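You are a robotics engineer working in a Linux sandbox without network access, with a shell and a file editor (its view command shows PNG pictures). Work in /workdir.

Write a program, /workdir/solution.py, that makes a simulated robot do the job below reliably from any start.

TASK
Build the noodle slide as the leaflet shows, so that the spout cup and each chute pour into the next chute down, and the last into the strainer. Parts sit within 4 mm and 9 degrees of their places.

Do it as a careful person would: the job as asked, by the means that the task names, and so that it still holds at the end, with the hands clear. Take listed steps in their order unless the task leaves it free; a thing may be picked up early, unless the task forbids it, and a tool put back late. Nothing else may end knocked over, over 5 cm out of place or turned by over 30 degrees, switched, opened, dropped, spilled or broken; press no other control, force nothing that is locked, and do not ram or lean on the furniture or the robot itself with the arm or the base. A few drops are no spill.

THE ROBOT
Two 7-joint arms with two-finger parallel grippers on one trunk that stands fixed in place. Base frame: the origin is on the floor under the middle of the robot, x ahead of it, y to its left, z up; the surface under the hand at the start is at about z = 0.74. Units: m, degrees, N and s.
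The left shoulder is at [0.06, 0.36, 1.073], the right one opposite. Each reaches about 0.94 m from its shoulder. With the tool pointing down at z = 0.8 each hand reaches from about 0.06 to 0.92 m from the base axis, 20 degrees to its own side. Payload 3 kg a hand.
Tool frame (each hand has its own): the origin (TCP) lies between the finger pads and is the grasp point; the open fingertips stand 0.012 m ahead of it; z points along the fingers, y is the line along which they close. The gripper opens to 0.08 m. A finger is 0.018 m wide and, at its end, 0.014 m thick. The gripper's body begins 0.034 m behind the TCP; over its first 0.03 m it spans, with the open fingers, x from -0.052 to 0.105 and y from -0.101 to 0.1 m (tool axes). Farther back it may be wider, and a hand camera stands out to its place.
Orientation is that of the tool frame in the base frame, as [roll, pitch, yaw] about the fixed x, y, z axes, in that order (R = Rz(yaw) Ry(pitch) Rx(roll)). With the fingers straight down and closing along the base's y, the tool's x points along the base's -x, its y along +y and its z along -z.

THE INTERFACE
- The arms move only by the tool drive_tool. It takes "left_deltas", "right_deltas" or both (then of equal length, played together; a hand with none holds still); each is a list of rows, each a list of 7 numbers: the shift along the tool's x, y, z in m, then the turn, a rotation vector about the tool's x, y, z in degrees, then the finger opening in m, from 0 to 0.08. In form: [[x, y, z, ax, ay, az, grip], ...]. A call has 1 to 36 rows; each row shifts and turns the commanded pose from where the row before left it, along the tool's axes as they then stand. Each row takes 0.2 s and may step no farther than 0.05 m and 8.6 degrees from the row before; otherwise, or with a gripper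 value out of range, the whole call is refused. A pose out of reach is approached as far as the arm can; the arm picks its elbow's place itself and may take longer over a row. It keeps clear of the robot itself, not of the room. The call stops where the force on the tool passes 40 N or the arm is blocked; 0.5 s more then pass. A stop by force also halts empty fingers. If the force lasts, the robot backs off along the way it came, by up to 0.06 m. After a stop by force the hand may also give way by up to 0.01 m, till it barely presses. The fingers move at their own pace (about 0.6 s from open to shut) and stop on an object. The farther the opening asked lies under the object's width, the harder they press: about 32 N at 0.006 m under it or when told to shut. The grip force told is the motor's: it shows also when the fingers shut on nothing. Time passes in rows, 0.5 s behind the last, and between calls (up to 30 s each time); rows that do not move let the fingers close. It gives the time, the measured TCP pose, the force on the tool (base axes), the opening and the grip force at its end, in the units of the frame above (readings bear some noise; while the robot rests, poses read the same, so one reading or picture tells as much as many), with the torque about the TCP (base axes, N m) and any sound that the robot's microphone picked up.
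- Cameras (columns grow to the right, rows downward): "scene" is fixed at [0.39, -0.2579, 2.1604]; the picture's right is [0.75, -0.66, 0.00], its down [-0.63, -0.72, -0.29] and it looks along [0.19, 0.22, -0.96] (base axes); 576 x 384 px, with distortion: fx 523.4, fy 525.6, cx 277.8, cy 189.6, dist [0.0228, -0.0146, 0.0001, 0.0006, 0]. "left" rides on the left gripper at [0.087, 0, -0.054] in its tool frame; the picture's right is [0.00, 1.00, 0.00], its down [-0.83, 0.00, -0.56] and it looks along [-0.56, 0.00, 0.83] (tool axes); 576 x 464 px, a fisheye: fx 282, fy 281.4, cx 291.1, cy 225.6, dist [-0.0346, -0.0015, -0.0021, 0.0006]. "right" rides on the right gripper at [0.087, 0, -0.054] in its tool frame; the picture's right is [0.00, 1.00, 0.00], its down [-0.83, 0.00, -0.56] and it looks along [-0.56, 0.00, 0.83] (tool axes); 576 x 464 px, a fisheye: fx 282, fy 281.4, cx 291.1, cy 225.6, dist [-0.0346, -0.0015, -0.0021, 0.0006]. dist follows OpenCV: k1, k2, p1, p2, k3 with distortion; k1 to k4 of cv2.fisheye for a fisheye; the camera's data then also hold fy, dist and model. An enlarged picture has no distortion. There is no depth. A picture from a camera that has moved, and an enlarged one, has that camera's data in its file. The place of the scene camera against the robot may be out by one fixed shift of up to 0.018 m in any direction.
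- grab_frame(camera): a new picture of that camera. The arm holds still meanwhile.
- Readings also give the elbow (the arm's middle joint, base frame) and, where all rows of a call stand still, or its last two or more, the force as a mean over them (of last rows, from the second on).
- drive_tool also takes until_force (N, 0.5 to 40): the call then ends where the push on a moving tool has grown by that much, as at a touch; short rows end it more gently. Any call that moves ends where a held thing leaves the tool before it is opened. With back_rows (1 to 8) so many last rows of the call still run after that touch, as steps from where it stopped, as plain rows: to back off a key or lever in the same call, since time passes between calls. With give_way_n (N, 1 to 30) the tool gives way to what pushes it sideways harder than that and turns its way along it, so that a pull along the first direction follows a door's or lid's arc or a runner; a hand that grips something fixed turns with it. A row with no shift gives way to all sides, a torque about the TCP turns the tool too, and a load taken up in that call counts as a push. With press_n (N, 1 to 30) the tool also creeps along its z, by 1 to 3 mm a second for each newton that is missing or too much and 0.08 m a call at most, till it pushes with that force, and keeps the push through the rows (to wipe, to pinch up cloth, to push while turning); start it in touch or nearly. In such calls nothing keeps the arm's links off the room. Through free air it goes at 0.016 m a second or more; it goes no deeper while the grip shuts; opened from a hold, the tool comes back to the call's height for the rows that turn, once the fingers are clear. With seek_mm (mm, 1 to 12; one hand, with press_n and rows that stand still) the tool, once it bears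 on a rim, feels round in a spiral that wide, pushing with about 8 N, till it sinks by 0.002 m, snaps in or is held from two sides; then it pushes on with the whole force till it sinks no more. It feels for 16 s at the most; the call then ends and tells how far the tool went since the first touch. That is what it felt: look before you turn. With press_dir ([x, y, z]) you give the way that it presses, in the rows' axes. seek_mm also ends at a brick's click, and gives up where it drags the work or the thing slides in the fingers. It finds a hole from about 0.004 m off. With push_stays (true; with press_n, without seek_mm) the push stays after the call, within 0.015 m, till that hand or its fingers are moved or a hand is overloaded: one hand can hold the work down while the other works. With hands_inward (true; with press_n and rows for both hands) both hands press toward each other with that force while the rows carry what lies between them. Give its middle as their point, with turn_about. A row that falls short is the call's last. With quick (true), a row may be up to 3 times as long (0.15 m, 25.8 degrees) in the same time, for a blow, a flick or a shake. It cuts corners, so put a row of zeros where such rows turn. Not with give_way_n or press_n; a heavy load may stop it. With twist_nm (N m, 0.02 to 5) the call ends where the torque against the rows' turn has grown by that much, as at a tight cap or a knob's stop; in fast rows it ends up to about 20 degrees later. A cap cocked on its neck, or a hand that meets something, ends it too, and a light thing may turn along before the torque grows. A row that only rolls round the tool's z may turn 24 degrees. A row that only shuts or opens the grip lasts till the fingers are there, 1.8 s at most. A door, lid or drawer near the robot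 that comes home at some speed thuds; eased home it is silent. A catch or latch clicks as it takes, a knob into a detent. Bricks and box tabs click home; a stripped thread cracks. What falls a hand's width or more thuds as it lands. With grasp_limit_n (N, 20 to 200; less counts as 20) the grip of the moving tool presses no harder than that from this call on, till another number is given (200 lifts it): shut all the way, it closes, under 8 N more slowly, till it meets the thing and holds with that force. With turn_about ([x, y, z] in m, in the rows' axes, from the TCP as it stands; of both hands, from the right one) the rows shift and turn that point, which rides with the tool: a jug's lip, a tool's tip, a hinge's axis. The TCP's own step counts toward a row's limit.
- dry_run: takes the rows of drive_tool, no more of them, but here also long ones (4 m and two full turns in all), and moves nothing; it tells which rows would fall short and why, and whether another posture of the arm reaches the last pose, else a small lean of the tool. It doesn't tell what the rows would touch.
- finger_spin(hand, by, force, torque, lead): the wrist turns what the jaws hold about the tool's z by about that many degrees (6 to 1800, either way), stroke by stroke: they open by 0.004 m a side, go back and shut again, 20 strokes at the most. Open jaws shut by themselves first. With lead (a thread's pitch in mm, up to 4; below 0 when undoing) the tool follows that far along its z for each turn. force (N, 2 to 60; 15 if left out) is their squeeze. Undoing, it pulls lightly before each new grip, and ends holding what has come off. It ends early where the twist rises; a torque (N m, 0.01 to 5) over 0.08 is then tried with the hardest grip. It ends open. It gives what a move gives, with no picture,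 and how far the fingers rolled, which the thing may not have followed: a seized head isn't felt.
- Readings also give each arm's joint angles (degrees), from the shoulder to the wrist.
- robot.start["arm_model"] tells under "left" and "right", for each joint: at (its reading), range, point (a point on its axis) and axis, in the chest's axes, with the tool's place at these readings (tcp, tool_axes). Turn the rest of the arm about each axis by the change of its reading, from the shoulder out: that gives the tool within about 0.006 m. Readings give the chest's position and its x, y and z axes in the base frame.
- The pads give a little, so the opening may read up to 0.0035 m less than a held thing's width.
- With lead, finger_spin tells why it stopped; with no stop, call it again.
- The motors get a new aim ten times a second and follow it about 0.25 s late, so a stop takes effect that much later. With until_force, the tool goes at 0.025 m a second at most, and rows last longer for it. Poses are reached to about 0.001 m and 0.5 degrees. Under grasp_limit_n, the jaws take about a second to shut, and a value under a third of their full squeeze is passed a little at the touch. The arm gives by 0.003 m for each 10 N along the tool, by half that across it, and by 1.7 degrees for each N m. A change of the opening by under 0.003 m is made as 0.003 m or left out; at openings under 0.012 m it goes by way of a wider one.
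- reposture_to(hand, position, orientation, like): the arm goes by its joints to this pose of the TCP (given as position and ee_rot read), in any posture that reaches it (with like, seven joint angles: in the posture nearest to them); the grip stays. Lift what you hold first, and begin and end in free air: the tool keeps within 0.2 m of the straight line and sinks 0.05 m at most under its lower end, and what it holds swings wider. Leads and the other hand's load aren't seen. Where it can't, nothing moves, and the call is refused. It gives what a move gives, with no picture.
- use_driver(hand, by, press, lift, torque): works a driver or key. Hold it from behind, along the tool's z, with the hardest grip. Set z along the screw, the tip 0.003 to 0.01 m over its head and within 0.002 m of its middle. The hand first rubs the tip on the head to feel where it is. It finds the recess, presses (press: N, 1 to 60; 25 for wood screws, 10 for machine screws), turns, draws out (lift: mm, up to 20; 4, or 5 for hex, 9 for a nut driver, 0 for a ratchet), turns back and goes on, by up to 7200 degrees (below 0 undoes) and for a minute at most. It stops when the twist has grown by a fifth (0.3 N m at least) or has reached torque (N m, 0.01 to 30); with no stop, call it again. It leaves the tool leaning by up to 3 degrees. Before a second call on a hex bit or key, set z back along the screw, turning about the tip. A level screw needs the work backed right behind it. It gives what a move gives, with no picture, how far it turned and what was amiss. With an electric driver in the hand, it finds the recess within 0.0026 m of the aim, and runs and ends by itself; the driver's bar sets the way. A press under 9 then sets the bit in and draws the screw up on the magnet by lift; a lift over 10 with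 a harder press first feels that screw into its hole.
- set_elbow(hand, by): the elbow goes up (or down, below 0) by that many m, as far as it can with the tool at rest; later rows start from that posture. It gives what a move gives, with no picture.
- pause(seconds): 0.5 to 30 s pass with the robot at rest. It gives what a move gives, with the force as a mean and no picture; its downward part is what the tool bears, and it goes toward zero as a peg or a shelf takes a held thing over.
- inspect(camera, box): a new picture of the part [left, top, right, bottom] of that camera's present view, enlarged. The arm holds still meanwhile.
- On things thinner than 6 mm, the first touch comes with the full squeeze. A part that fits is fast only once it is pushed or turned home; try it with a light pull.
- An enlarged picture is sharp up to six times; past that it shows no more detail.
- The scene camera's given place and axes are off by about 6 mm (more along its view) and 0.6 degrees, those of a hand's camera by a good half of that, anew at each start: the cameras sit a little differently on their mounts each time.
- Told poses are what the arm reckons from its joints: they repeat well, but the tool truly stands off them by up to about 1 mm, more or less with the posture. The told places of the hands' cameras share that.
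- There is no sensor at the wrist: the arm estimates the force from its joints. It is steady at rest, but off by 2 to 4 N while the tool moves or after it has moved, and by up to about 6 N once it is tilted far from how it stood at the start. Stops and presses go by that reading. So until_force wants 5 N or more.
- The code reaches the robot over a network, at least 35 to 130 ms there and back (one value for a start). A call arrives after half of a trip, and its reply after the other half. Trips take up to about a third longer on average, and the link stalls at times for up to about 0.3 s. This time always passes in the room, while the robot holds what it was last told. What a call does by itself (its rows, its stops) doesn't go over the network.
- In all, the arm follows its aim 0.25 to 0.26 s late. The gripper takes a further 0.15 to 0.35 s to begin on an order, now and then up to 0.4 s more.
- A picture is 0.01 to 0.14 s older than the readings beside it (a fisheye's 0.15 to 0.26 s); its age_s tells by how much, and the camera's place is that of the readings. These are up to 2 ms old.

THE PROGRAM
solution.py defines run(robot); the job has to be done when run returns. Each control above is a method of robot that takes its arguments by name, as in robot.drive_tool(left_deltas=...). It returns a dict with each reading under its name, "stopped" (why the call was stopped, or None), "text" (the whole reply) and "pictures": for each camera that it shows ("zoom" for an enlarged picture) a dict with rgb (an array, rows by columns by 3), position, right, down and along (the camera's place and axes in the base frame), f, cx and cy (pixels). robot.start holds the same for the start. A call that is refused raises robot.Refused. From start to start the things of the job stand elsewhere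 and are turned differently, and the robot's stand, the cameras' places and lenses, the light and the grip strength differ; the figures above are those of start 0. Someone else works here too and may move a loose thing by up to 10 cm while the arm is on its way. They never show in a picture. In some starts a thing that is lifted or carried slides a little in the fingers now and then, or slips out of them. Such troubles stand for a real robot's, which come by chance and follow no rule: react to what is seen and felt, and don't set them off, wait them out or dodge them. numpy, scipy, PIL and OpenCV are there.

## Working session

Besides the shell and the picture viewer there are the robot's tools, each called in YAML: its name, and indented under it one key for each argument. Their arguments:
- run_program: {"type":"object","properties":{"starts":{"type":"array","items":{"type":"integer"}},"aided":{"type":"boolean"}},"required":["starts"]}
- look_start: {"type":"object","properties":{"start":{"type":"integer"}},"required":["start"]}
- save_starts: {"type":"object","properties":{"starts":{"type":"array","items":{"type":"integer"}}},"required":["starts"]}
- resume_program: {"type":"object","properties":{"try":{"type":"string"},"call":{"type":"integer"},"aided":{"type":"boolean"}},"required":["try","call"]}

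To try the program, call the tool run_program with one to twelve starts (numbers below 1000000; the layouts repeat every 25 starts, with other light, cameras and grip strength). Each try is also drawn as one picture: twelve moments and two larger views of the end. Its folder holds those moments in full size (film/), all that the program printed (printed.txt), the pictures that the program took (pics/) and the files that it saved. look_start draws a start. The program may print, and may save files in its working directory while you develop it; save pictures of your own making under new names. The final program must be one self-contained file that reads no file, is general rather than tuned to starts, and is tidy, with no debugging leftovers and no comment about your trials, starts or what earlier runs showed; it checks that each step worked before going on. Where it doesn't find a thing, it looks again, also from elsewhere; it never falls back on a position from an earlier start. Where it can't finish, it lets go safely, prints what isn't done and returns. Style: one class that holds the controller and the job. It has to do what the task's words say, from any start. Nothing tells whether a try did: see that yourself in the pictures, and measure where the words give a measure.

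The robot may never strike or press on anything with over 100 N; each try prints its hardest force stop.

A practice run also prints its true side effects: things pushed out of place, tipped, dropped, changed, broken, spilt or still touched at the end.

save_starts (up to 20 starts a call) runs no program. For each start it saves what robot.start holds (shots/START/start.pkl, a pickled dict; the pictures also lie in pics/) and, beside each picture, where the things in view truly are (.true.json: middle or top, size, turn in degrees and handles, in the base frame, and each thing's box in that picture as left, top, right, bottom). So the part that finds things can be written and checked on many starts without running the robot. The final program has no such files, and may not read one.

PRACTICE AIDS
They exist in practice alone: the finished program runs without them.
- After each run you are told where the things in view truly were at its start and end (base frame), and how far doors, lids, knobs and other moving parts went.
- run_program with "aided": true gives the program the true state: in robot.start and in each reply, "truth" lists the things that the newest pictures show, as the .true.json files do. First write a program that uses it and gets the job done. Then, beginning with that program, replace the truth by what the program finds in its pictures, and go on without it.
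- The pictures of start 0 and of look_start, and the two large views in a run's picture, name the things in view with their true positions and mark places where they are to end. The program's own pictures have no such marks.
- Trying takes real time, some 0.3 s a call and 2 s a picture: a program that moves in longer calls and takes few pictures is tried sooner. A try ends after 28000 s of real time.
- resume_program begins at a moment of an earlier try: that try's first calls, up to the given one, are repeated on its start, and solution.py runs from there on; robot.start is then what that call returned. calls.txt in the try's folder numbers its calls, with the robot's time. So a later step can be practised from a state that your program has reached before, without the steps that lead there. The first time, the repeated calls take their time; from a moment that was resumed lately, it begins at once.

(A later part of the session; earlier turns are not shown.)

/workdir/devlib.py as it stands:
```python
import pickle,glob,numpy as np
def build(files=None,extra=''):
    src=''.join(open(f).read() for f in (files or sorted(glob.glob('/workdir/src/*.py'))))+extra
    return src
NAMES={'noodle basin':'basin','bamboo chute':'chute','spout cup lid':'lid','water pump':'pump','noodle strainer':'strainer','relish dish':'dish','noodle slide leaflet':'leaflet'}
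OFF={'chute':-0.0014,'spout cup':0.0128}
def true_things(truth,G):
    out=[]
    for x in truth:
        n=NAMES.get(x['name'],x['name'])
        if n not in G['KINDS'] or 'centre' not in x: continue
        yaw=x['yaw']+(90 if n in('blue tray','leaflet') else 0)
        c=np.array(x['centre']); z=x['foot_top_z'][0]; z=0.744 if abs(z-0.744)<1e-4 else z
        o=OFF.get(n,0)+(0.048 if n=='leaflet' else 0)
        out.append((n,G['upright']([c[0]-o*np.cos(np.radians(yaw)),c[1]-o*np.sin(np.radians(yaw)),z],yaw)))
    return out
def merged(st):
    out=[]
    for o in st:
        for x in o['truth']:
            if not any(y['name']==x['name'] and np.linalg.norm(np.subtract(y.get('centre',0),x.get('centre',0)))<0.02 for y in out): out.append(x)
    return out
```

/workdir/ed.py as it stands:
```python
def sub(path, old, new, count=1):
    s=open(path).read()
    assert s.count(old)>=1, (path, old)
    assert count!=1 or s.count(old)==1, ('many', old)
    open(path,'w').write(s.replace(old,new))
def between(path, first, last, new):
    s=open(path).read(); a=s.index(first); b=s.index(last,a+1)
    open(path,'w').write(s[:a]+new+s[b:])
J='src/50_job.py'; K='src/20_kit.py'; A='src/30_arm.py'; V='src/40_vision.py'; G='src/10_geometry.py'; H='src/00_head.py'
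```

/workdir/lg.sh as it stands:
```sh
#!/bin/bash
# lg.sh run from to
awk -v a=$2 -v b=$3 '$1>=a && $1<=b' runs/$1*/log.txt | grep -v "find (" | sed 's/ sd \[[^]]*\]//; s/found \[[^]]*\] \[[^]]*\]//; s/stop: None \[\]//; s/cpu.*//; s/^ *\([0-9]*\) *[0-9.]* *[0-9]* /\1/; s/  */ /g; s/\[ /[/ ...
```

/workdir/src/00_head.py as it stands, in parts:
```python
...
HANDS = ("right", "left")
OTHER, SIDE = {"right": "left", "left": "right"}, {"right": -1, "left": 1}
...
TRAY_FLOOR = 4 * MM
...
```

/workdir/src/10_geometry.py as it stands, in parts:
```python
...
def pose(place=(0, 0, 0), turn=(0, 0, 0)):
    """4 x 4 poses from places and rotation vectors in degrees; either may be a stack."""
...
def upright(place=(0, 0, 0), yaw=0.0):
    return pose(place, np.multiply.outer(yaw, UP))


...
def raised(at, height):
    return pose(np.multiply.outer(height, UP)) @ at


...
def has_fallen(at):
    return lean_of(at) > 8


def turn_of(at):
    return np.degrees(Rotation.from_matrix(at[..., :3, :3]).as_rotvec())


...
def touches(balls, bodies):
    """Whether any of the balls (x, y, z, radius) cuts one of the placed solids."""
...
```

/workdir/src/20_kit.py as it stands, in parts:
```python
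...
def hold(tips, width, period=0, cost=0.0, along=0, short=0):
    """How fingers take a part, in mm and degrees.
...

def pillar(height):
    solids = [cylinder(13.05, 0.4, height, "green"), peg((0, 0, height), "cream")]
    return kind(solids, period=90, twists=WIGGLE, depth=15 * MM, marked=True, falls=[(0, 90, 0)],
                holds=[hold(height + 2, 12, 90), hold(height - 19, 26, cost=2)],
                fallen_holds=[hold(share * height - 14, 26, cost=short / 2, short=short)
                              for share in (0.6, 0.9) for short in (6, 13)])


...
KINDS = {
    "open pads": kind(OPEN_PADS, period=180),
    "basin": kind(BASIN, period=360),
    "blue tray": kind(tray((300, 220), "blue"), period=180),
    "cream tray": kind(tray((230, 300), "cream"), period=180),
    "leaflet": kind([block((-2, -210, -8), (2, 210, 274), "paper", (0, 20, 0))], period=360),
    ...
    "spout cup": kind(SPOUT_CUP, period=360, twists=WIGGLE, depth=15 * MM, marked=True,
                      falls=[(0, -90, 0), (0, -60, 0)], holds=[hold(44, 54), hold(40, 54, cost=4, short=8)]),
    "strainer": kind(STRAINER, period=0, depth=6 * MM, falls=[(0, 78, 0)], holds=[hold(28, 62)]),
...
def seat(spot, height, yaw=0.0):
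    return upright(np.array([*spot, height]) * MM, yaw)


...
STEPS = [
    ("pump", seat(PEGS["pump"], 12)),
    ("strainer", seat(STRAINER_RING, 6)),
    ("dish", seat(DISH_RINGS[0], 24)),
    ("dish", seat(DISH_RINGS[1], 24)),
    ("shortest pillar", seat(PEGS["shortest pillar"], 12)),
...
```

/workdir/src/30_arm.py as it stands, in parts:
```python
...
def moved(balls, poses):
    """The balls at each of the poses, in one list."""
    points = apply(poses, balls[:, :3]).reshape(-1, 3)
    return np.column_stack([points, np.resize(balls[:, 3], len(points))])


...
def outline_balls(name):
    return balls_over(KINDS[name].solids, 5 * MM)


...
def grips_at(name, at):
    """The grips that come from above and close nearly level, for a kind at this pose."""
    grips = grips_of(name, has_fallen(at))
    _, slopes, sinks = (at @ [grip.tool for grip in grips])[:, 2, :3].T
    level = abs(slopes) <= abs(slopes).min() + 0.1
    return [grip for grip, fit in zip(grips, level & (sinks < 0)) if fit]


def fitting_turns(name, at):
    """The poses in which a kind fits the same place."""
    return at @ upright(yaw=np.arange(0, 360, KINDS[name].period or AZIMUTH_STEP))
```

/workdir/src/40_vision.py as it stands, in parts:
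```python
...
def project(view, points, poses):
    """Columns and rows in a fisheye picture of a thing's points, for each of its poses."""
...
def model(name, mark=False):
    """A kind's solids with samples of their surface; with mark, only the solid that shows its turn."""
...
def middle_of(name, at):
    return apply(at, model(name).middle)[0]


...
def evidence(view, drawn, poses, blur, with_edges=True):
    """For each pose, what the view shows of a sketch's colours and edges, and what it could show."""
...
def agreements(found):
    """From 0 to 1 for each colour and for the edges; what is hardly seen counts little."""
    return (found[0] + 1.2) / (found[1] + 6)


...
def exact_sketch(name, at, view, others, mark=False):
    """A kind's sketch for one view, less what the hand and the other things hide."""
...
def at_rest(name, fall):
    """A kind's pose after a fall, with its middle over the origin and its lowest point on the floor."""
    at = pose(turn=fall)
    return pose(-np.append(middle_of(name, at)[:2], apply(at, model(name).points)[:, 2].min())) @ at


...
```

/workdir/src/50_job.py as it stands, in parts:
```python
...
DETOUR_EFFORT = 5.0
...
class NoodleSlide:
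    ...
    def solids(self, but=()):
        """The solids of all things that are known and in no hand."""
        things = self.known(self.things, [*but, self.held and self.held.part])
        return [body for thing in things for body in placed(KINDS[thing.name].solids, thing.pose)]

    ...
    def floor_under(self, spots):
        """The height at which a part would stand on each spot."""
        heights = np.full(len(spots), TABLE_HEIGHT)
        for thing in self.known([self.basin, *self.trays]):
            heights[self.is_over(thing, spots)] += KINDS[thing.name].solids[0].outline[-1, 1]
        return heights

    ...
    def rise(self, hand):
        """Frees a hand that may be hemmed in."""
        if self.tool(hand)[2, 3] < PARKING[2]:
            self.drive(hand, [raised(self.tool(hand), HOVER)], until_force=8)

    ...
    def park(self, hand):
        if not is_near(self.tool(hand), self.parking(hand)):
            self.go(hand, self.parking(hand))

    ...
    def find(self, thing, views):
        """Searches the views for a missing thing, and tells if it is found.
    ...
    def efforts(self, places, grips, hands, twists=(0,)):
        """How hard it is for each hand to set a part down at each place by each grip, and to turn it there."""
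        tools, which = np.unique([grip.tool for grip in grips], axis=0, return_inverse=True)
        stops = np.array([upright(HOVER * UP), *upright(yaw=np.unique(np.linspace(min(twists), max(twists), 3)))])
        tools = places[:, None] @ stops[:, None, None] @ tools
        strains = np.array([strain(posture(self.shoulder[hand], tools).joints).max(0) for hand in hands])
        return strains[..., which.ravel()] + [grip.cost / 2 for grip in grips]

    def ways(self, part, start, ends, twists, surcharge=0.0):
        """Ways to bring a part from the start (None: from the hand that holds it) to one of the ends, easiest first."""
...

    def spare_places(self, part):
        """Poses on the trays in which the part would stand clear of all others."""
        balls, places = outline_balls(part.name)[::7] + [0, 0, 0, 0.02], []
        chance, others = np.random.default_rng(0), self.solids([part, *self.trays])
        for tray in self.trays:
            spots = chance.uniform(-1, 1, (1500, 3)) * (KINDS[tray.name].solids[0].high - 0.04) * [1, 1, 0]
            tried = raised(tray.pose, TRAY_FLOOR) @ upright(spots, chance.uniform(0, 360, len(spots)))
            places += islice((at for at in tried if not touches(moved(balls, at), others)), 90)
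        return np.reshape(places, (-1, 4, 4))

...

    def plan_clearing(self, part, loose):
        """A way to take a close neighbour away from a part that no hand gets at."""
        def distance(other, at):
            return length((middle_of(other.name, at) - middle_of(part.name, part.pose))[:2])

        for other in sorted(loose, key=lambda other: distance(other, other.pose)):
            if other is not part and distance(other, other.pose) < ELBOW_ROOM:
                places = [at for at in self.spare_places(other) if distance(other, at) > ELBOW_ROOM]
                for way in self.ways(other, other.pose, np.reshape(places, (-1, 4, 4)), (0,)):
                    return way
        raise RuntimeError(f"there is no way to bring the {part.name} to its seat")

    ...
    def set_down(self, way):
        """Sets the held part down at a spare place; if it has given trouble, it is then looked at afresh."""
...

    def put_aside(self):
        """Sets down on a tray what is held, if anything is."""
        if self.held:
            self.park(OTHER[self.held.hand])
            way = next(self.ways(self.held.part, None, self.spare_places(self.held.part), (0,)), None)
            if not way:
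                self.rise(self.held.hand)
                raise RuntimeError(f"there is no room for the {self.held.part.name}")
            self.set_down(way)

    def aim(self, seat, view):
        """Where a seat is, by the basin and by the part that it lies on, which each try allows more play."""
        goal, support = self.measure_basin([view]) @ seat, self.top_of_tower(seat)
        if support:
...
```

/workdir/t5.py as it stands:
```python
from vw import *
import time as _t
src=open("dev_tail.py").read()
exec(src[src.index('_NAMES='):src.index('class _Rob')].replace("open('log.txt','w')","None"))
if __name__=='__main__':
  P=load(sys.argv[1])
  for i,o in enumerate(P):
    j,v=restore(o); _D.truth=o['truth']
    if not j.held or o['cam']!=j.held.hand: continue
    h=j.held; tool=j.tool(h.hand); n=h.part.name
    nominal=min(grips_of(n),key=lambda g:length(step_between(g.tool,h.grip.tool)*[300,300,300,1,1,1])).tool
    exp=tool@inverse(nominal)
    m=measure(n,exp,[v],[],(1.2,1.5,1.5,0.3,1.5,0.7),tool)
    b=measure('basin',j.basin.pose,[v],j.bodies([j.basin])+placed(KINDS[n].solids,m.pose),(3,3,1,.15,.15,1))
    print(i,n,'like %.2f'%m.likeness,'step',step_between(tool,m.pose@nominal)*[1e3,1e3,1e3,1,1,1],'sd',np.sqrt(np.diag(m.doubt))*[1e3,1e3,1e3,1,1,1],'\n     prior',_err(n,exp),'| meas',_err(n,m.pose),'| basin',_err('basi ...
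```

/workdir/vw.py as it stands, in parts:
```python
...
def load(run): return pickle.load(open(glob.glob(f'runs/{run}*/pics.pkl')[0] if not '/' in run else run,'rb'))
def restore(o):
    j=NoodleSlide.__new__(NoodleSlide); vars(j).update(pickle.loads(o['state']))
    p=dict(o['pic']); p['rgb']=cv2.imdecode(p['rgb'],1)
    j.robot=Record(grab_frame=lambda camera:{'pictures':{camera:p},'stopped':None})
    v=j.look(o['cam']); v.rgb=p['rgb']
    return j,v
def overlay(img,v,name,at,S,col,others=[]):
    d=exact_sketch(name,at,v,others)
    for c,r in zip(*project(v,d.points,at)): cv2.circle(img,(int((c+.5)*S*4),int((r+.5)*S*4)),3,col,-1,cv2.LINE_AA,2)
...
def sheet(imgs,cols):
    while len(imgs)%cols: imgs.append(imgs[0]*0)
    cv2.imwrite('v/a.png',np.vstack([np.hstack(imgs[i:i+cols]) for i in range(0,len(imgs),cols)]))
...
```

run_program:
  starts: [313,314,315,316,319,320,322,323]
  aided: true

```text
start 313: the program ran to its end; ended at 410 s after 202 calls; force stops 0; side effects: none; picture: runs/046_start313/film.png
truly, at the start (base frame, m): noodle basin middle [0.743, -0.119, 0.756], turned -93.0 degrees; shortest pillar middle [0.722, 0.326, 0.769], turned 0.0 degrees; short pillar middle [0.666, 0.327, 0.793], turned 0.0 degrees; tall pillar middle [0.61, 0.327, 0.818], turned 0.0 degrees; tallest pillar middle [0.554, 0.327, 0.836], turned 0.0 degrees; bamboo chute middle [0.594, 0.121, 0.771], turned -178.0 degrees; bamboo chute middle [0.636, 0.182, 0.77], turned 0.0 degrees; bamboo chute middle [0.636, 0.258, 0.77], turned 0.0 degrees; spout cup middle [0.81, -0.367, 0.775], turned -165.0 degrees; spout cup lid middle [0.662, -0.49, 0.756], turned -69.0 degrees; water pump middle [0.887, -0.514, 0.768], turned -61.0 degrees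; noodle strainer middle [0.69, -0.375, 0.764], turned 180.0 degrees; relish dish middle [0.586, -0.397, 0.757], turned 73.0 degrees; relish dish middle [0.609, -0.331, 0.757], turned -2.0 degrees; cream tray middle [0.637, 0.212, 0.747], turned 0.0 degrees; blue tray middle [0.695, -0.42, 0.747], turned -90.0 degrees
truly, at the end (base frame, m): noodle basin middle [0.627, -0.119, 0.756], turned -93.0 degrees; shortest pillar middle [0.55, -0.153, 0.777], turned -93.0 degrees; short pillar middle [0.631, -0.209, 0.801], turned 177.0 degrees; tall pillar middle [0.693, -0.127, 0.826], turned 177.0 degrees; tallest pillar middle [0.697, -0.018, 0.844], turned -3.0 degrees; bamboo chute middle [0.55, -0.155, 0.813], turned 87.0 degrees; bamboo chute middle [0.632, -0.209, 0.862], turned 177.0 degrees; bamboo chute middle [0.692, -0.126, 0.911], turned -93.0 degrees; spout cup middle [0.697, -0.03, 0.953], turned -92.0 degrees; spout cup lid middle [0.698, -0.018, 0.989], turned -112.0 degrees; water pump middle [0.636, -0.009, 0.779], turned 85.0 degrees; noodle strainer middle [0.566, -0.059, 0.766], turned 1.0 degrees; relish dish middle [0.621, -0.145, 0.777], turned 72.0 degrees; relish dish middle [0.641, -0.081, 0.777], turned -76.0 degrees; blue tray middle [0.695, -0.42, 0.747], turned -90.0 degrees; cream tray middle [0.637, 0.212, 0.747], turned 0.0 degrees
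The noodle slide is built.
VERDICT ok

start 314: the program ran to its end; ended at 403 s after 205 calls; force stops 0; side effects: none; picture: runs/046_start314/film.png
truly, at the start (base frame, m): noodle basin middle [0.835, -0.036, 0.756], turned -94.0 degrees; shortest pillar middle [0.785, 0.424, 0.769], turned -2.0 degrees; short pillar middle [0.729, 0.426, 0.793], turned -2.0 degrees; tall pillar middle [0.673, 0.428, 0.818], turned -2.0 degrees; tallest pillar middle [0.617, 0.43, 0.836], turned -2.0 degrees; bamboo chute middle [0.691, 0.206, 0.77], turned -2.0 degrees; bamboo chute middle [0.694, 0.282, 0.77], turned -2.0 degrees; bamboo chute middle [0.697, 0.358, 0.77], turned -2.0 degrees; spout cup middle [0.845, -0.273, 0.775], turned -90.0 degrees; spout cup lid middle [0.716, -0.396, 0.756], turned -74.0 degrees; water pump middle [0.832, -0.373, 0.771], turned 172.0 degrees; noodle strainer middle [0.72, -0.284, 0.764], turned -92.0 degrees; relish dish middle [0.645, -0.275, 0.757], turned 180.0 degrees; relish dish middle [0.645, -0.365, 0.757], turned 180.0 degrees; cream tray middle [0.697, 0.312, 0.747], turned -2.0 degrees; blue tray middle [0.745, -0.32, 0.747], turned -90.0 degrees
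truly, at the end (base frame, m): noodle basin middle [0.683, -0.037, 0.756], turned -94.0 degrees; shortest pillar middle [0.605, -0.069, 0.777], turned -94.0 degrees; short pillar middle [0.684, -0.127, 0.801], turned 176.0 degrees; tall pillar middle [0.748, -0.047, 0.826], turned 175.0 degrees; tallest pillar middle [0.757, 0.063, 0.844], turned -5.0 degrees; bamboo chute middle [0.606, -0.071, 0.813], turned 86.0 degrees; bamboo chute middle [0.685, -0.128, 0.862], turned 176.0 degrees; bamboo chute middle [0.748, -0.045, 0.911], turned -95.0 degrees; spout cup middle [0.756, 0.051, 0.953], turned -93.0 degrees; spout cup lid middle [0.757, 0.064, 0.989], turned 110.0 degrees; water pump middle [0.695, 0.073, 0.779], turned 175.0 degrees; noodle strainer middle [0.624, 0.026, 0.766], turned -69.0 degrees; relish dish middle [0.697, 0.0, 0.777], turned 82.0 degrees; relish dish middle [0.677, -0.062, 0.777], turned 82.0 degrees; cream tray middle [0.697, 0.312, 0.747], turned -2.0 degrees; blue tray middle [0.745, -0.32, 0.747], turned -90.0 degrees
Trouble: the way down has to be planned anew.
The noodle slide is built.
VERDICT ok

start 315: the program ran to its end; ended at 463 s after 224 calls; force stops 0; side effects: none; picture: runs/046_start315/film.png
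truly, at the start (base frame, m): noodle basin middle [0.78, 0.041, 0.756], turned -171.0 degrees; shortest pillar middle [0.723, 0.485, 0.769], turned 1.0 degrees; short pillar middle [0.667, 0.484, 0.793], turned 1.0 degrees; tall pillar middle [0.611, 0.483, 0.818], turned 1.0 degrees; tallest pillar middle [0.555, 0.481, 0.836], turned 1.0 degrees; bamboo chute middle [0.589, 0.274, 0.77], turned -1.0 degrees; bamboo chute middle [0.641, 0.338, 0.77], turned 1.0 degrees; bamboo chute middle [0.583, 0.4, 0.77], turned -178.0 degrees; spout cup middle [0.881, -0.233, 0.771], turned 85.0 degrees; spout cup lid middle [0.619, -0.355, 0.756], turned 165.0 degrees; water pump middle [0.807, -0.347, 0.771], turned 35.0 degrees; noodle strainer middle [0.725, -0.246, 0.764], turned -160.0 degrees; relish dish middle [0.59, -0.204, 0.757], turned 28.0 degrees; relish dish middle [0.606, -0.283, 0.757], turned 90.0 degrees; cream tray middle [0.642, 0.368, 0.747], turned 1.0 degrees; blue tray middle [0.686, -0.281, 0.747], turned -85.0 degrees
truly, at the end (base frame, m): noodle basin middle [0.67, 0.002, 0.756], turned -171.0 degrees; shortest pillar middle [0.621, 0.07, 0.777], turned -82.0 degrees; short pillar middle [0.582, -0.02, 0.801], turned -171.0 degrees; tall pillar middle [0.676, -0.064, 0.826], turned -171.0 degrees; tallest pillar middle [0.784, -0.046, 0.844], turned -82.0 degrees; bamboo chute middle [0.619, 0.07, 0.813], turned 8.0 degrees; bamboo chute middle [0.583, -0.022, 0.862], turned 99.0 degrees; bamboo chute middle [0.677, -0.064, 0.911], turned -171.0 degrees; spout cup middle [0.772, -0.047, 0.953], turned -175.0 degrees; spout cup lid middle [0.784, -0.046, 0.989], turned -58.0 degrees; water pump middle [0.779, 0.015, 0.779], turned -84.0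 degrees; noodle strainer middle [0.718, 0.075, 0.766], turned 154.0 degrees; relish dish middle [0.709, -0.003, 0.777], turned -63.0 degrees; relish dish middle [0.643, 0.002, 0.777], turned 90.0 degrees; blue tray middle [0.686, -0.281, 0.747], turned -85.0 degrees; yellow t-shirt middle [0.885, -0.508, 0.772], its own corners (two of the hem, then the upper outer ends) [[0.879, -0.429, 0.741], [0.888, -0.502, 0.741], [0.786, -0.557, 0.741], [0.961, -0.454, 0.741]], the middle of its top edge [0.861, -0.592, 0.745], 20% lying open
Trouble: the tallest pillar didn't sink into its place.
The noodle slide is built.
VERDICT ok

start 316: the program ran to its end; ended at 421 s after 207 calls; force stops 0; side effects: none; picture: runs/046_start316/film.png
truly, at the start (base frame, m): noodle basin middle [0.757, 0.0, 0.756], turned -84.0 degrees; shortest pillar middle [0.726, 0.454, 0.769], turned 1.0 degrees; short pillar middle [0.67, 0.452, 0.793], turned 1.0 degrees; tall pillar middle [0.614, 0.451, 0.818], turned 1.0 degrees; tallest pillar middle [0.558, 0.449, 0.836], turned 1.0 degrees; bamboo chute middle [0.646, 0.231, 0.77], turned 1.0 degrees; bamboo chute middle [0.644, 0.307, 0.77], turned 1.0 degrees; bamboo chute middle [0.642, 0.383, 0.77], turned 1.0 degrees; spout cup middle [0.869, -0.271, 0.771], turned -55.0 degrees; spout cup lid middle [0.585, -0.399, 0.756], turned 97.0 degrees; water pump middle [0.769, -0.38, 0.771], turned 114.0 degrees; noodle strainer middle [0.701, -0.243, 0.764], turned 59.0 degrees; relish dish middle [0.607, -0.243, 0.757], turned 20.0 degrees; relish dish middle [0.575, -0.311, 0.757], turned -93.0 degrees; cream tray middle [0.644, 0.337, 0.747], turned 1.0 degrees; blue tray middle [0.695, -0.32, 0.747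], turned -90.0 degrees
truly, at the end (base frame, m): noodle basin middle [0.635, 0.0, 0.756], turned -84.0 degrees; shortest pillar middle [0.565, -0.045, 0.777], turned -84.0 degrees; short pillar middle [0.653, -0.089, 0.801], turned -174.0 degrees; tall pillar middle [0.702, 0.001, 0.826], turned -85.0 degrees; tallest pillar middle [0.691, 0.111, 0.844], turned -85.0 degrees; bamboo chute middle [0.565, -0.047, 0.813], turned 96.0 degrees; bamboo chute middle [0.655, -0.089, 0.862], turned -173.0 degrees; bamboo chute middle [0.701, 0.003, 0.911], turned -84.0 degrees; spout cup lid middle [0.69, 0.111, 0.989], turned 2.0 degrees; water pump middle [0.628, 0.11, 0.779], turned 95.0 degrees; noodle strainer middle [0.566, 0.051, 0.766], turned -28.0 degrees; relish dish middle [0.644, 0.039, 0.777], turned -15.0 degrees; relish dish middle [0.633, -0.027, 0.777], turned -156.0 degrees; blue tray middle [0.695, -0.32, 0.747], turned -90.0 degrees; cream tray middle [0.644, 0.337, 0.747], turned 1.0 degrees; yellow t-shirt middle [0.885, -0.558, 0.772], its own corners (two of the hem, then the upper outer ends) [[0.879, -0.479, 0.741], [0.888, -0.552, 0.741], [0.786, -0.607, 0.741], [0.961, -0.504, 0.741]], the middle of its top edge [0.861, -0.642, 0.745], 20% lying open
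The noodle slide is built.
VERDICT ok

start 319: the program ran to its end; ended at 502 s after 223 calls; force stops 0; side effects: none; picture: runs/046_start319/film.png
truly, at the start (base frame, m): noodle basin middle [0.759, -0.057, 0.756], turned 172.0 degrees; shortest pillar middle [0.722, 0.415, 0.769], turned 0.0 degrees; short pillar middle [0.666, 0.415, 0.793], turned 0.0 degrees; tall pillar middle [0.61, 0.415, 0.818], turned 0.0 degrees; tallest pillar middle [0.554, 0.415, 0.836], turned 0.0 degrees; bamboo chute middle [0.637, 0.194, 0.77], turned 0.0 degrees; bamboo chute middle [0.637, 0.27, 0.77], turned 0.0 degrees; bamboo chute middle [0.671, 0.338, 0.77], turned -178.0 degrees; spout cup middle [0.805, -0.31, 0.775], turned 105.0 degrees; spout cup lid middle [0.73, -0.409, 0.756], turned -92.0 degrees; water pump middle [0.818, -0.403, 0.771], turned 61.0 degrees; noodle strainer middle [0.708, -0.308, 0.764], turned 77.0 degrees; relish dish middle [0.623, -0.29, 0.757], turned -71.0 degrees; relish dish middle [0.653, -0.394, 0.757], turned 113.0 degrees; blue tray middle [0.695, -0.331, 0.747], turned -91.0 degrees; cream tray middle [0.638, 0.3, 0.747], turned 0.0 degrees
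truly, at the end (base frame, m): noodle basin middle [0.669, -0.037, 0.756], turned 172.0 degrees; shortest pillar middle [0.643, 0.042, 0.777], turned -98.0 degrees; short pillar middle [0.579, -0.032, 0.801], turned -98.0 degrees; tall pillar middle [0.655, -0.102, 0.826], turned -98.0 degrees; tallest pillar middle [0.764, -0.117, 0.844], turned 172.0 degrees; bamboo chute middle [0.641, 0.042, 0.813], turned -8.0 degrees; bamboo chute middle [0.579, -0.034, 0.862], turned 82.0 degrees; bamboo chute middle [0.656, -0.103, 0.911], turned 172.0 degrees; spout cup middle [0.873, -0.295, 0.764], turned 87.0 degrees; spout cup lid middle [0.73, -0.409, 0.756], turned -92.0 degrees; water pump middle [0.778, -0.057, 0.779], turned -11.0 degrees; noodle strainer middle [0.737, 0.018, 0.766], turned 9.0 degrees; relish dish middle [0.704, -0.054, 0.777], turned -54.0 degrees; relish dish middle [0.643, -0.03, 0.777], turned 99.0 degrees; blue tray middle [0.695, -0.331, 0.747], turned -91.0 degrees; cream tray middle [0.638, 0.3, 0.747], turned 0.0 degrees
Trouble: the spout cup slipped out of the fingers.
Trouble: the spout cup isn't to be seen.
Trouble: there is no way to bring the spout cup to its seat.
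Not done: spout cup, lid
VERDICT ['spout cup 297mm -85/94', 'lid 375mm 0/0']

start 320: the program ran to its end; ended at 434 s after 212 calls; force stops 0; side effects: none; picture: runs/046_start320/film.png
truly, at the start (base frame, m): noodle basin middle [0.792, -0.067, 0.756], turned -94.0 degrees; shortest pillar middle [0.784, 0.38, 0.769], turned 2.0 degrees; short pillar middle [0.728, 0.378, 0.793], turned 2.0 degrees; tall pillar middle [0.672, 0.376, 0.818], turned 2.0 degrees; tallest pillar middle [0.616, 0.374, 0.836], turned 2.0 degrees; bamboo chute middle [0.707, 0.156, 0.77], turned 2.0 degrees; bamboo chute middle [0.651, 0.226, 0.77], turned -170.0 degrees; bamboo chute middle [0.711, 0.319, 0.77], turned 175.0 degrees; spout cup middle [0.925, -0.287, 0.771], turned -24.0 degrees; spout cup lid middle [0.74, -0.425, 0.756], turned -180.0 degrees; water pump middle [0.815, -0.419, 0.771], turned -61.0 degrees; noodle strainer middle [0.797, -0.302, 0.764], turned 70.0 degrees; relish dish middle [0.651, -0.37, 0.757], turned -35.0 degrees; relish dish middle [0.623, -0.452, 0.757], turned -97.0 degrees; cream tray middle [0.705, 0.262, 0.747], turned 2.0 degrees; blue tray middle [0.745, -0.37, 0.747], turned -90.0 degrees
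truly, at the end (base frame, m): noodle basin middle [0.689, -0.066, 0.756], turned -94.0 degrees; short pillar middle [0.691, -0.157, 0.801], turned 176.0 degrees; tall pillar middle [0.755, -0.076, 0.826], turned 175.0 degrees; tallest pillar middle [0.762, 0.034, 0.844], turned 176.0 degrees; bamboo chute middle [0.612, -0.101, 0.813], turned 86.0 degrees; bamboo chute middle [0.693, -0.157, 0.862], turned 176.0 degrees; bamboo chute middle [0.755, -0.074, 0.911], turned -94.0 degrees; spout cup middle [0.761, 0.021, 0.953], turned -95.0 degrees; spout cup lid middle [0.762, 0.033, 0.989], turned -3.0 degrees; water pump middle [0.701, 0.043, 0.779], turned -96.0 degrees; noodle strainer middle [0.63, -0.005, 0.766], turned 57.0 degrees; relish dish middle [0.704, -0.028, 0.777], turned -124.0 degrees; relish dish middle [0.683, -0.092, 0.777], turned -160.0 degrees; cream tray middle [0.705, 0.262, 0.747], turned 2.0 degrees; blue tray middle [0.745, -0.37, 0.747], turned -90.0 degrees; yellow t-shirt middle [0.936, -0.608, 0.772], its own corners (two of the hem, then the upper outer ends) [[0.929, -0.529, 0.741], [0.938, -0.601, 0.741], [0.836, -0.657, 0.741], [1.011, -0.553, 0.741]], the middle of its top edge [0.911, -0.692, 0.745], 20% lying open
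Trouble: the grip has to be planned anew.
Trouble: the way down has to be planned anew.
The noodle slide is built.
VERDICT ok

start 322: the program ran to its end; ended at 445 s after 212 calls; force stops 0; side effects: none; picture: runs/046_start322/film.png
truly, at the start (base frame, m): noodle basin middle [0.756, -0.119, 0.756], turned -91.0 degrees; shortest pillar middle [0.732, 0.322, 0.769], turned 1.0 degrees; short pillar middle [0.676, 0.321, 0.793], turned 1.0 degrees; tall pillar middle [0.62, 0.319, 0.818], turned 1.0 degrees; tallest pillar middle [0.564, 0.318, 0.836], turned 1.0 degrees; bamboo chute middle [0.652, 0.099, 0.77], turned 1.0 degrees; bamboo chute middle [0.65, 0.175, 0.77], turned 1.0 degrees; bamboo chute middle [0.67, 0.24, 0.77], turned -179.0 degrees; spout cup middle [0.817, -0.349, 0.775], turned -41.0 degrees; spout cup lid middle [0.697, -0.443, 0.756], turned -93.0 degrees; water pump middle [0.819, -0.453, 0.771], turned 19.0 degrees; noodle strainer middle [0.71, -0.372, 0.764], turned 176.0 degrees; relish dish middle [0.619, -0.32, 0.757], turned 121.0 degrees; relish dish middle [0.582, -0.486, 0.757], turned -76.0 degrees; cream tray middle [0.651, 0.205, 0.747], turned 1.0 degrees; blue tray middle [0.711, -0.417, 0.747], turned -94.0 degrees
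truly, at the end (base frame, m): noodle basin middle [0.634, -0.117, 0.756], turned -91.0 degrees; shortest pillar middle [0.559, -0.154, 0.777], turned -91.0 degrees; short pillar middle [0.641, -0.208, 0.801], turned 179.0 degrees; tall pillar middle [0.7, -0.123, 0.826], turned 179.0 degrees; tallest pillar middle [0.702, -0.014, 0.844], turned -90.0 degrees; bamboo chute middle [0.559, -0.156, 0.813], turned 89.0 degrees; bamboo chute middle [0.642, -0.208, 0.862], turned 179.0 degrees; bamboo chute middle [0.699, -0.122, 0.911], turned -91.0 degrees; spout cup middle [0.701, -0.027, 0.953], turned -93.0 degrees; spout cup lid middle [0.702, -0.014, 0.989], turned -4.0 degrees; water pump middle [0.64, -0.007, 0.779], turned 175.0 degrees; noodle strainer middle [0.571, -0.059, 0.766], turned -98.0 degrees; relish dish middle [0.646, -0.08, 0.777], turned -125.0 degrees; relish dish middle [0.63, -0.143, 0.777], turned -109.0 degrees; blue tray middle [0.711, -0.417, 0.747], turned -94.0 degrees; cream tray middle [0.651, 0.205, 0.747], turned 1.0 degrees
Trouble: the chute isn't where it was.
The noodle slide is built.
VERDICT ok

start 323: the program ran to its end; ended at 639 s after 287 calls; force stops 0; side effects: none; picture: runs/046_start323/film.png
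truly, at the start (base frame, m): noodle basin middle [0.775, -0.056, 0.756], turned 166.0 degrees; shortest pillar middle [0.744, 0.392, 0.769], turned -4.0 degrees; short pillar middle [0.688, 0.396, 0.793], turned -4.0 degrees; tall pillar middle [0.632, 0.4, 0.818], turned -4.0 degrees; tallest pillar middle [0.576, 0.404, 0.836], turned -4.0 degrees; bamboo chute middle [0.642, 0.178, 0.77], turned -4.0 degrees; bamboo chute middle [0.647, 0.254, 0.77], turned -4.0 degrees; bamboo chute middle [0.653, 0.329, 0.77], turned -4.0 degrees; spout cup middle [0.861, -0.281, 0.771], turned -141.0 degrees; spout cup lid middle [0.713, -0.406, 0.756], turned 87.0 degrees; water pump middle [0.81, -0.414, 0.771], turned -33.0 degrees; noodle strainer middle [0.72, -0.306, 0.764], turned 45.0 degrees; relish dish middle [0.563, -0.302, 0.757], turned 148.0 degrees; relish dish middle [0.618, -0.435, 0.757], turned 168.0 degrees; cream tray middle [0.651, 0.283, 0.747], turned -4.0 degrees; blue tray middle [0.692, -0.365, 0.747], turned -89.0 degrees
truly, at the end (base frame, m): noodle basin middle [0.683, -0.036, 0.756], turned 166.0 degrees; shortest pillar middle [0.665, 0.047, 0.777], turned -104.0 degrees; short pillar middle [0.593, -0.021, 0.801], turned -103.0 degrees; tall pillar middle [0.662, -0.099, 0.826], turned -104.0 degrees; tallest pillar middle [0.768, -0.125, 0.844], turned 76.0 degrees; bamboo chute middle [0.664, 0.047, 0.813], turned -14.0 degrees; bamboo chute middle [0.593, -0.023, 0.862], turned 76.0 degrees; bamboo chute middle [0.663, -0.099, 0.911], turned 166.0 degrees; spout cup middle [0.756, -0.123, 0.953], turned 167.0 degrees; spout cup lid middle [0.768, -0.126, 0.989], turned 107.0 degrees; water pump middle [0.789, -0.067, 0.779],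 turned -17.0 degrees; noodle strainer middle [0.755, 0.013, 0.766], turned 7.0 degrees; relish dish middle [0.717, -0.057, 0.777], turned -36.0 degrees; relish dish middle [0.66, -0.025, 0.777], turned -21.0 degrees; blue tray middle [0.692, -0.365, 0.747], turned -89.0 degrees; cream tray middle [0.651, 0.283, 0.747], turned -4.0 degrees
Trouble: the left hand didn't get its grip on the chute.
Trouble: the tallest pillar didn't sink into its place.
Trouble: the tallest pillar isn't where it was.
Trouble: the tallest pillar doesn't sit in its place.
Trouble: there is no way to bring the tallest pillar to its seat.
Trouble: the way down has to be planned anew.
The noodle slide is built.
VERDICT ok
```

```bash
cd /workdir; grep -A2 "##TURN" runs/046*/log.txt | grep -v "^--" | grep "TURN\|check_held" | sed 's/runs.046_start//; s/.log.txt//; s/  */ /g' | cut -c1-110; n=$(grep -m1 "slipped" runs/046_start319/log.txt | awk '{print $1}'); ./lg.sh 046_start319 $((n-8)) $((n+60)) 150 | grep -v "fit[0-9] spout\|set_elbow" | uniq | head -40; grep "find (" runs/046_start319/log.txt | tail -6 | cut -c1-160
```

```text
313: 178 363.0 464 ##TURN 0
313- 178 363.0 464 check_held err [-0.1 -1. 0.9] yaw -1.3 lean 0.8/1 cpu 0.1
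314: 178 349.1 462 ##TURN 2
315: 201 417.5 549 ##TURN 1
315- 201 417.5 549 check_held err [-0.5 -0.5 0.4] yaw 4.6 lean 1.0/0 cpu 0.1
316: 182 365.0 486 ##TURN 0
316- 182 365.0 486 check_held err [-0.3 -0.7 -0.6] yaw 0.3 lean 0.4/0 cpu 0.1
320: 184 376.3 495 ##TURN 2
322: 187 394.0 506 ##TURN 0
322- 187 394.0 506 check_held err [-0.3 0.5 0.7] yaw 1.3 lean 0.1/0 cpu 0.1
323: 259 589.1 763 ##TURN 2
169 PIC 44 left
169 fit1 tallest pillar like 0.42 share 1.00 step [1.2 -0.1 0.1 -0. -0.1 0.1] err [-0.5 -0.8 0.1] yaw -0.2 lean 0.1/0
169 deliver ==== open 2 
169 plan spout cup right final=True effort 0.0 tilt 0 open 72/54 along 0 
172 PIC 45 right
172 exam spout cup like 0.64 share 1.00 step [0.6 -0.5 -0.1 -0.1 0. 0.7] err [0.1 -0.3 -0.1] yaw 1.6 lean 0.1/0
173 drive right 3 {'uf': 7} [808.6 -322.6 800.2] F [0.2 0. 0.2] w 0.0715 N 0.1 
175 !!MOVED spout cup [67. 10. -7.] to [0.872, -0.3, 0.768] yaw 105.0 84.0 tilt 93 foot 0.734 [('right', [0.8082, -0.3226, 0.8507]), ('left', [0.6813,
175 drive right 2 {} [808.2 -322.6 850.7] F [-2.3 -1.5 -1.8] w 0.0297 N 0.1 stop: stopped in row 2 (right hand): the held thing left the tool; the com
176 !!MOVED spout cup [1. 5. -4.] to [0.873, -0.295, 0.764] yaw 84.0 87.0 tilt 94 foot 0.722 [('right', [0.8079, -0.3234, 0.9004]), ('left', [0.6813, 
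176 fetch RAISES ('the spout cup slipped out of the fingers')
179 PIC 46 right
181 PIC 47 right
184 PIC 48 left
186 PIC 49 left
188 PIC 50 left
191 PIC 51 right
194 PIC 52 left
196 PIC 53 left
196 look_for RAISES ("the spout cup isn't to be seen")
198 PIC 54 left
201 PIC 55 right
204 PIC 56 left
206 PIC 57 left
209 PIC 58 right
211 PIC 59 right
214 PIC 60 left
216 PIC 61 left
216 look_for RAISES ("the spout cup isn't to be seen")
219 PIC 62 right
221 PIC 63 right
221 look_for spout cup 
221 plan None 
221 plan_clearing RAISES ('there is no way to bring the spout cup to its seat')
221 plan None 
221 plan_clearing RAISES ('there is no way to bring the spout cup to its seat')
221 plan None 
221 plan_clearing RAISES ('there is no way to bring the spout cup to its seat')
221 plan None 
221 plan_clearing RAISES ('there is no way to bring the spout cup to its seat')
 196  398.9   532   find ('spout cup', False) cpu 3.9
 201  414.0   549   find ('spout cup', False) cpu 2.0
 206  427.2   567   find ('spout cup', False) cpu 3.1
 211  441.9   590   find ('spout cup', False) cpu 4.0
 216  459.3   614   find ('spout cup', False) cpu 4.1
 221  476.6   635   find ('spout cup', ([0.841, -0.305, 0.768], 'err [-0.3  0.3 45.7] yaw 177.4 lean 89.6/94')) cpu 2.0
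```

View /workdir/runs/046_start319/film.png

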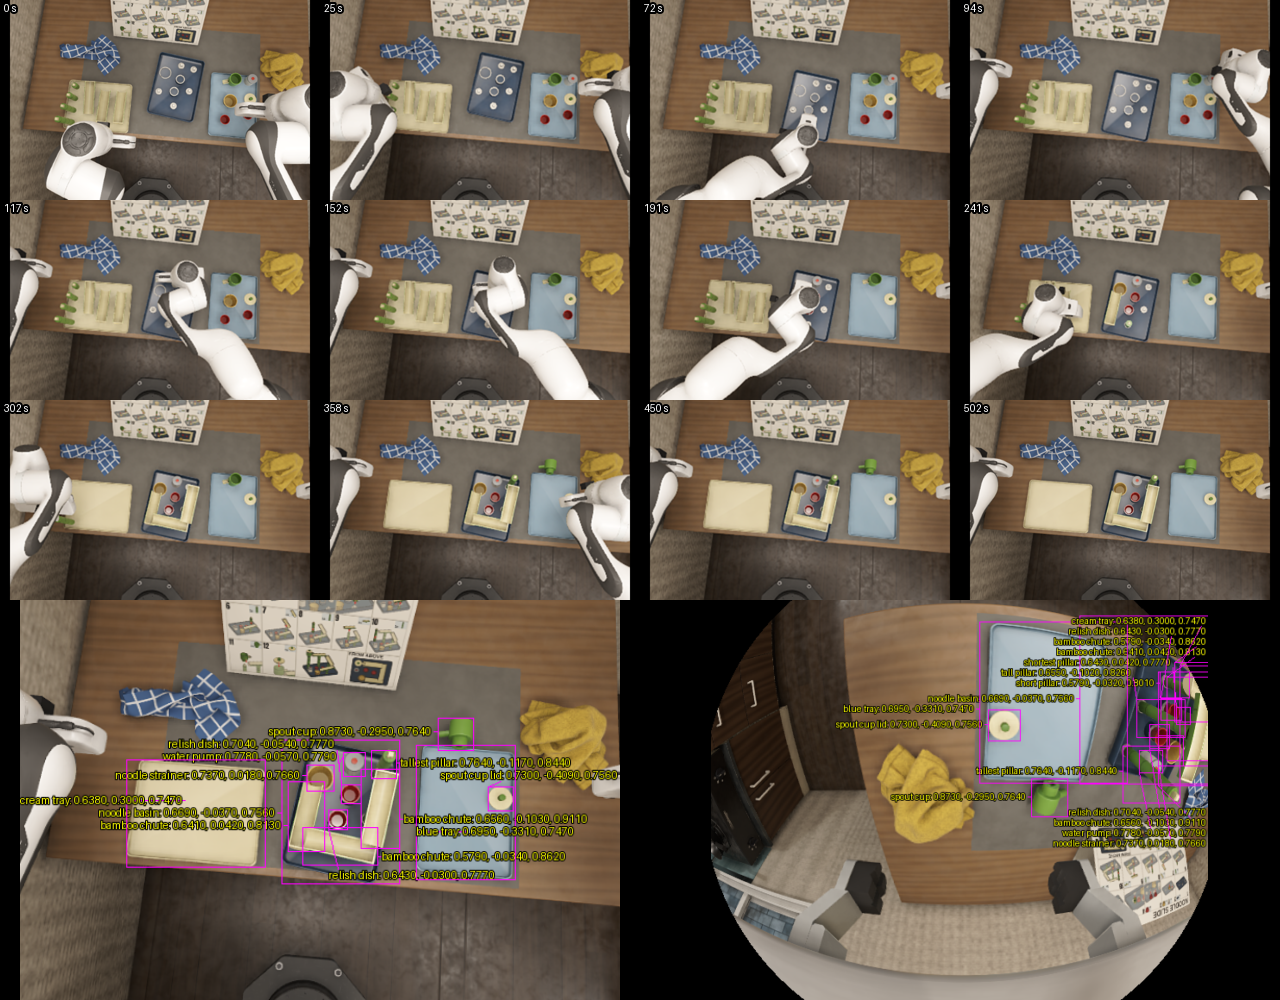

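```bash
cd /workdir && cat > t50.py <<'EOF'
from t5 import *
import vw; from t5 import _D,_true,_err
P=load('046_start319'); idx=[int(a) for a in sys.argv[1:]]
js=[restore(P[i]) for i in idx]; j=js[-1][0]; part=[p for p in j.parts if p.name=='spout cup'][0]; views=[v for _,v in js]
got=[]; ex=examine
def e2(n,at,v,o):
    m=ex(n,at,v,o); got.append((m,o)); return m
vw.examine=e2
print(j.find(part,views))
for m,o in sorted(got,key=lambda m:-m[0].likeness)[:5]:
    e=agreements(sum(evidence(v,exact_sketch(part.name,m.pose,v,o),m.pose[None],1) for v in views))[0]
    print('%.2f'%m.likeness,e,(middle_of(part.name,m.pose)*1000).round(),'axis',m.pose[:3,2],'spout',m.pose[:3,0])
imgs=[]; best=max(got,key=lambda m:m[0].likeness)[0]
for v in views:
    img=cv2.resize(v.rgb[...,::-1].copy(),None,fx=4,fy=4,interpolation=cv2.INTER_CUBIC); overlay(img,v,part.name,best.pose,4,(0,0,255))
    c,r=[int(4*x[0]) for x in project(v,np.array([[.873,-.295,.764]]),pose())]
    imgs.append(np.pad(img,((400,400),(400,400),(0,0)))[r+150:r+650,c+150:c+650])
sheet(imgs,2)
EOF
python3 t50.py 46 47
```

```text
False
0.21 [0.85 0.44 0.34] [ 895. -301.  777.] axis [-0.99  0.08  0.07] spout [0.11 0.63 0.77]
0.20 [0.83 0.2  0.48] [ 895. -308.  754.] axis [-1.    0.09 -0.01] spout [ 0.02  0.09 -1.  ]
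0.19 [0.83 0.2  0.48] [ 895. -308.  754.] axis [-1.    0.09 -0.01] spout [ 0.02  0.1  -1.  ]
0.15 [0.85 0.46 0.24] [ 885. -291.  773.] axis [-0.01 -0.77  0.64] spout [0.   0.64 0.77]
0.13 [0.87 0.46 0.21] [ 897. -309.  784.] axis [-0.81 -0.2   0.55] spout [0.56 0.05 0.83]
```

View /workdir/v/a.png

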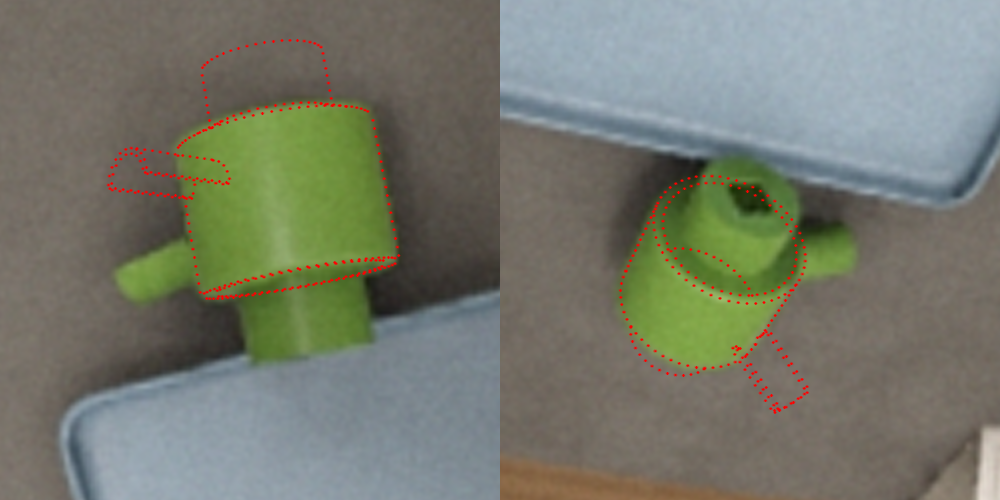

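```bash
cd /workdir && cat > e10.py <<'EOF'
from ed import *
sub(K,'''def pillar(height):''','''def toppled(angle, roll):
    """The fall of a round part backward, after which it rolls about its axis."""
    return turn_of(pose(turn=(0, -angle, 0)) @ upright(yaw=roll))


def pillar(height):''')
sub(K,'''                      falls=[(0, -90, 0), (0, -60, 0)], holds=[hold(44, 54), hold(40, 54, cost=4, short=8)]),''',
'''                      falls=[toppled(angle, roll) for angle in (62, 90) for roll in (0, -113, 113)],
                      holds=[hold(44, 54), hold(40, 54, cost=4, short=8)]),''')
between(J,'    def spare_places(self, part):','    def plan_clearing','''    def spare_places(self, part, lying=False):
        """Poses on the trays in which the part would be clear of all others, standing or lying as it does now."""
        rest = at_rest(part.name, turn_of(part.pose)) if lying else pose()
        balls, places = outline_balls(part.name)[::7] + [0, 0, 0, 0.02], []
        chance, others = np.random.default_rng(0), self.solids([part, *self.trays])
        for tray in self.trays:
            room = KINDS[tray.name].solids[0].high - max(0.04, lying * 0.55 * model(part.name).size)
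            spots = chance.uniform(-1, 1, (1500, 3)) * room * [1, 1, 0]
            tried = raised(tray.pose, TRAY_FLOOR) @ upright(spots, chance.uniform(0, 360, len(spots))) @ rest
            places += islice((at for at in tried if not touches(moved(balls, at), others)), 90)
        return np.reshape(places, (-1, 4, 4))

    def detour(self, part, places, goals, twists=(0,), limit=np.inf):
        """The easiest way, within a limit of effort, to one of the places from which there is a way on to a goal."""
        if not len(places) or not len(goals):
            return None
        grips = grips_at(part.name, places[0])
        last_leg = self.efforts(goals, grips, HANDS, twists).min(1, keepdims=True)
        onward = (self.efforts(places, grips, HANDS) + last_leg).min((0, 2))[:, None] + DETOUR_EFFORT
        for way in self.ways(part, None if self.held else part.pose, places, (0,), onward):
            if way.effort > limit:
                break
            if any(self.ways(part, way.end, goals, twists)):
                return way
        return None

    def plan(self, part, seat):
        """The easiest way to bring a part to the seat, or to a spare place from which there is a way on.

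        A fallen part is stood up first; if no hand can do that where it lies, it is laid down elsewhere.
        """
        twists, fallen = KINDS[part.name].twists, has_fallen(part.pose)
        start, goals = None if self.held else part.pose, fitting_turns(part.name, self.basin.pose @ seat)
        direct = None if fallen else next(self.ways(part, start, goals, twists), None)
        if not direct or not (self.held or part.shifts or direct.effort < DETOUR_EFFORT):
            standing = self.spare_places(part)
            way = self.detour(part, standing, goals, twists, direct.effort if direct else np.inf)
            if fallen and not way:
                way = self.detour(part, self.spare_places(part, lying=True), standing)
            if way:
                return Record(**vars(way), final=False)
        return direct and Record(**vars(direct), final=True)

''')
between(J,'    def put_aside(self):','    def aim','''    def put_aside(self):
        """Sets down on a tray what is held, if anything is; standing, if the grip allows it."""
        if not self.held:
            return
        hand, part = self.held.hand, self.held.part
        self.park(OTHER[hand])
        for lying in {False, bool(has_fallen(part.pose))}:
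            for way in self.ways(part, None, self.spare_places(part, lying), (0,)):
                return self.set_down(way)
        self.rise(hand)
        raise RuntimeError(f"there is no room for the {part.name}")

''')
sub(J,"for lying in {False, bool(has_fallen(part.pose))}:","for lying in (False, True)[:1 + has_fallen(part.pose)]:")
EOF
python3 e10.py && awk 'length>120' src/*.py; python3 t50.py 46 47; cat > t51.py <<'EOF'
from t5 import *
import vw
P=load('046_start319'); j,v=restore(P[45]); name=sys.argv[1]
# a fallen part at several places and in several directions; other loose parts as in this state
part=[p for p in j.parts if p.name==name][0]; seat=[s for n,s in STEPS if n==name][0]
for p in j.parts:
    if p.seat is not None and (p is part or np.allclose(p.seat[:2,3],seat[:2,3]) and p.seat[2,3]>seat[2,3] or name in('pump','strainer','dish') and p.name not in('pump','strainer','dish')): p.pose=None; p.seat=None
if name!='spout cup': [p for p in j.parts if p.name=='spout cup'][0].pose=None
j.setbacks=1
for spot in ((0.885,-0.295),(0.72,-0.31),(0.62,-0.3),(0.8,0.3)):
    out=[]; t0=time.time()
    for yaw in range(0,360,45):
        z=j.floor_under(np.array([[*spot,0]]))[0]
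        part.pose=upright((*spot,z),yaw)@at_rest(name,KINDS[name].falls[-1]); part.shifts=0
        w=j.plan(part,seat); out.append('-' if not w else 'L' if has_fallen(w.end) else 'S')
    print(name,spot,''.join(out),'%.1fs'%((time.time()-t0)/8),flush=True)
EOF
(for n in "spout cup" "tallest pillar" dish; do OMP_NUM_THREADS=1 python3 t51.py "$n"; done & for n in pump strainer "shortest pillar"; do OMP_NUM_THREADS=1 python3 t51.py "$n"; done; wait) 2>&1 | sort | tail -30
```

```text
True
0.28 [0.81 0.51 0.41] [ 896. -297.  763.] axis [-1.    0.09 -0.01] spout [ 0.09  0.96 -0.25]
0.28 [0.88 0.45 0.45] [ 872. -319.  767.] axis [ 1.   -0.1  -0.01] spout [-0.09 -1.    0.02]
0.26 [0.87 0.36 0.46] [ 872. -319.  764.] axis [ 1.  -0.1 -0. ] spout [-0.09 -0.98 -0.2 ]
0.26 [0.89 0.37 0.45] [ 878. -294.  765.] axis [ 0.99 -0.13  0.08] spout [0.12 0.99 0.09]
0.26 [0.88 0.34 0.47] [ 872. -319.  763.] axis [ 1.   -0.09 -0.02] spout [-0.09 -0.95 -0.31]
dish (0.62, -0.3) SSSSSSSS 0.8s
dish (0.72, -0.31) SLSSLSSS 1.5s
dish (0.8, 0.3) LLSSLSSL 1.8s
dish (0.885, -0.295) ----S--- 0.9s
pump (0.62, -0.3) SSSSSSSS 2.5s
pump (0.72, -0.31) SLSSLSSS 4.0s
pump (0.8, 0.3) -LSSLSSL 3.7s
pump (0.885, -0.295) ---SSS-- 2.4s
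shortest pillar (0.62, -0.3) SSLSSSSS 3.7s
shortest pillar (0.72, -0.31) LLLSLSSS 10.3s
shortest pillar (0.8, 0.3) LLSSLSSL 4.0s
shortest pillar (0.885, -0.295) ---SLS-- 2.4s
spout cup (0.62, -0.3) SSSSSSLS 3.0s
spout cup (0.72, -0.31) LSSSSLLS 2.6s
spout cup (0.8, 0.3) SSLL-LSS 3.0s
spout cup (0.885, -0.295) SS-----S 1.3s
strainer (0.62, -0.3) SSSSSSSS 0.9s
strainer (0.72, -0.31) SLSSLSSS 1.7s
strainer (0.8, 0.3) -LSSLSSL 1.2s
strainer (0.885, -0.295) ---SSS-- 0.8s
tallest pillar (0.62, -0.3) SSSSSSSS 1.8s
tallest pillar (0.72, -0.31) SSSSSSSS 1.4s
tallest pillar (0.8, 0.3) SSSSSSSL 1.6s
tallest pillar (0.885, -0.295) ---SSS-- 1.8s
```

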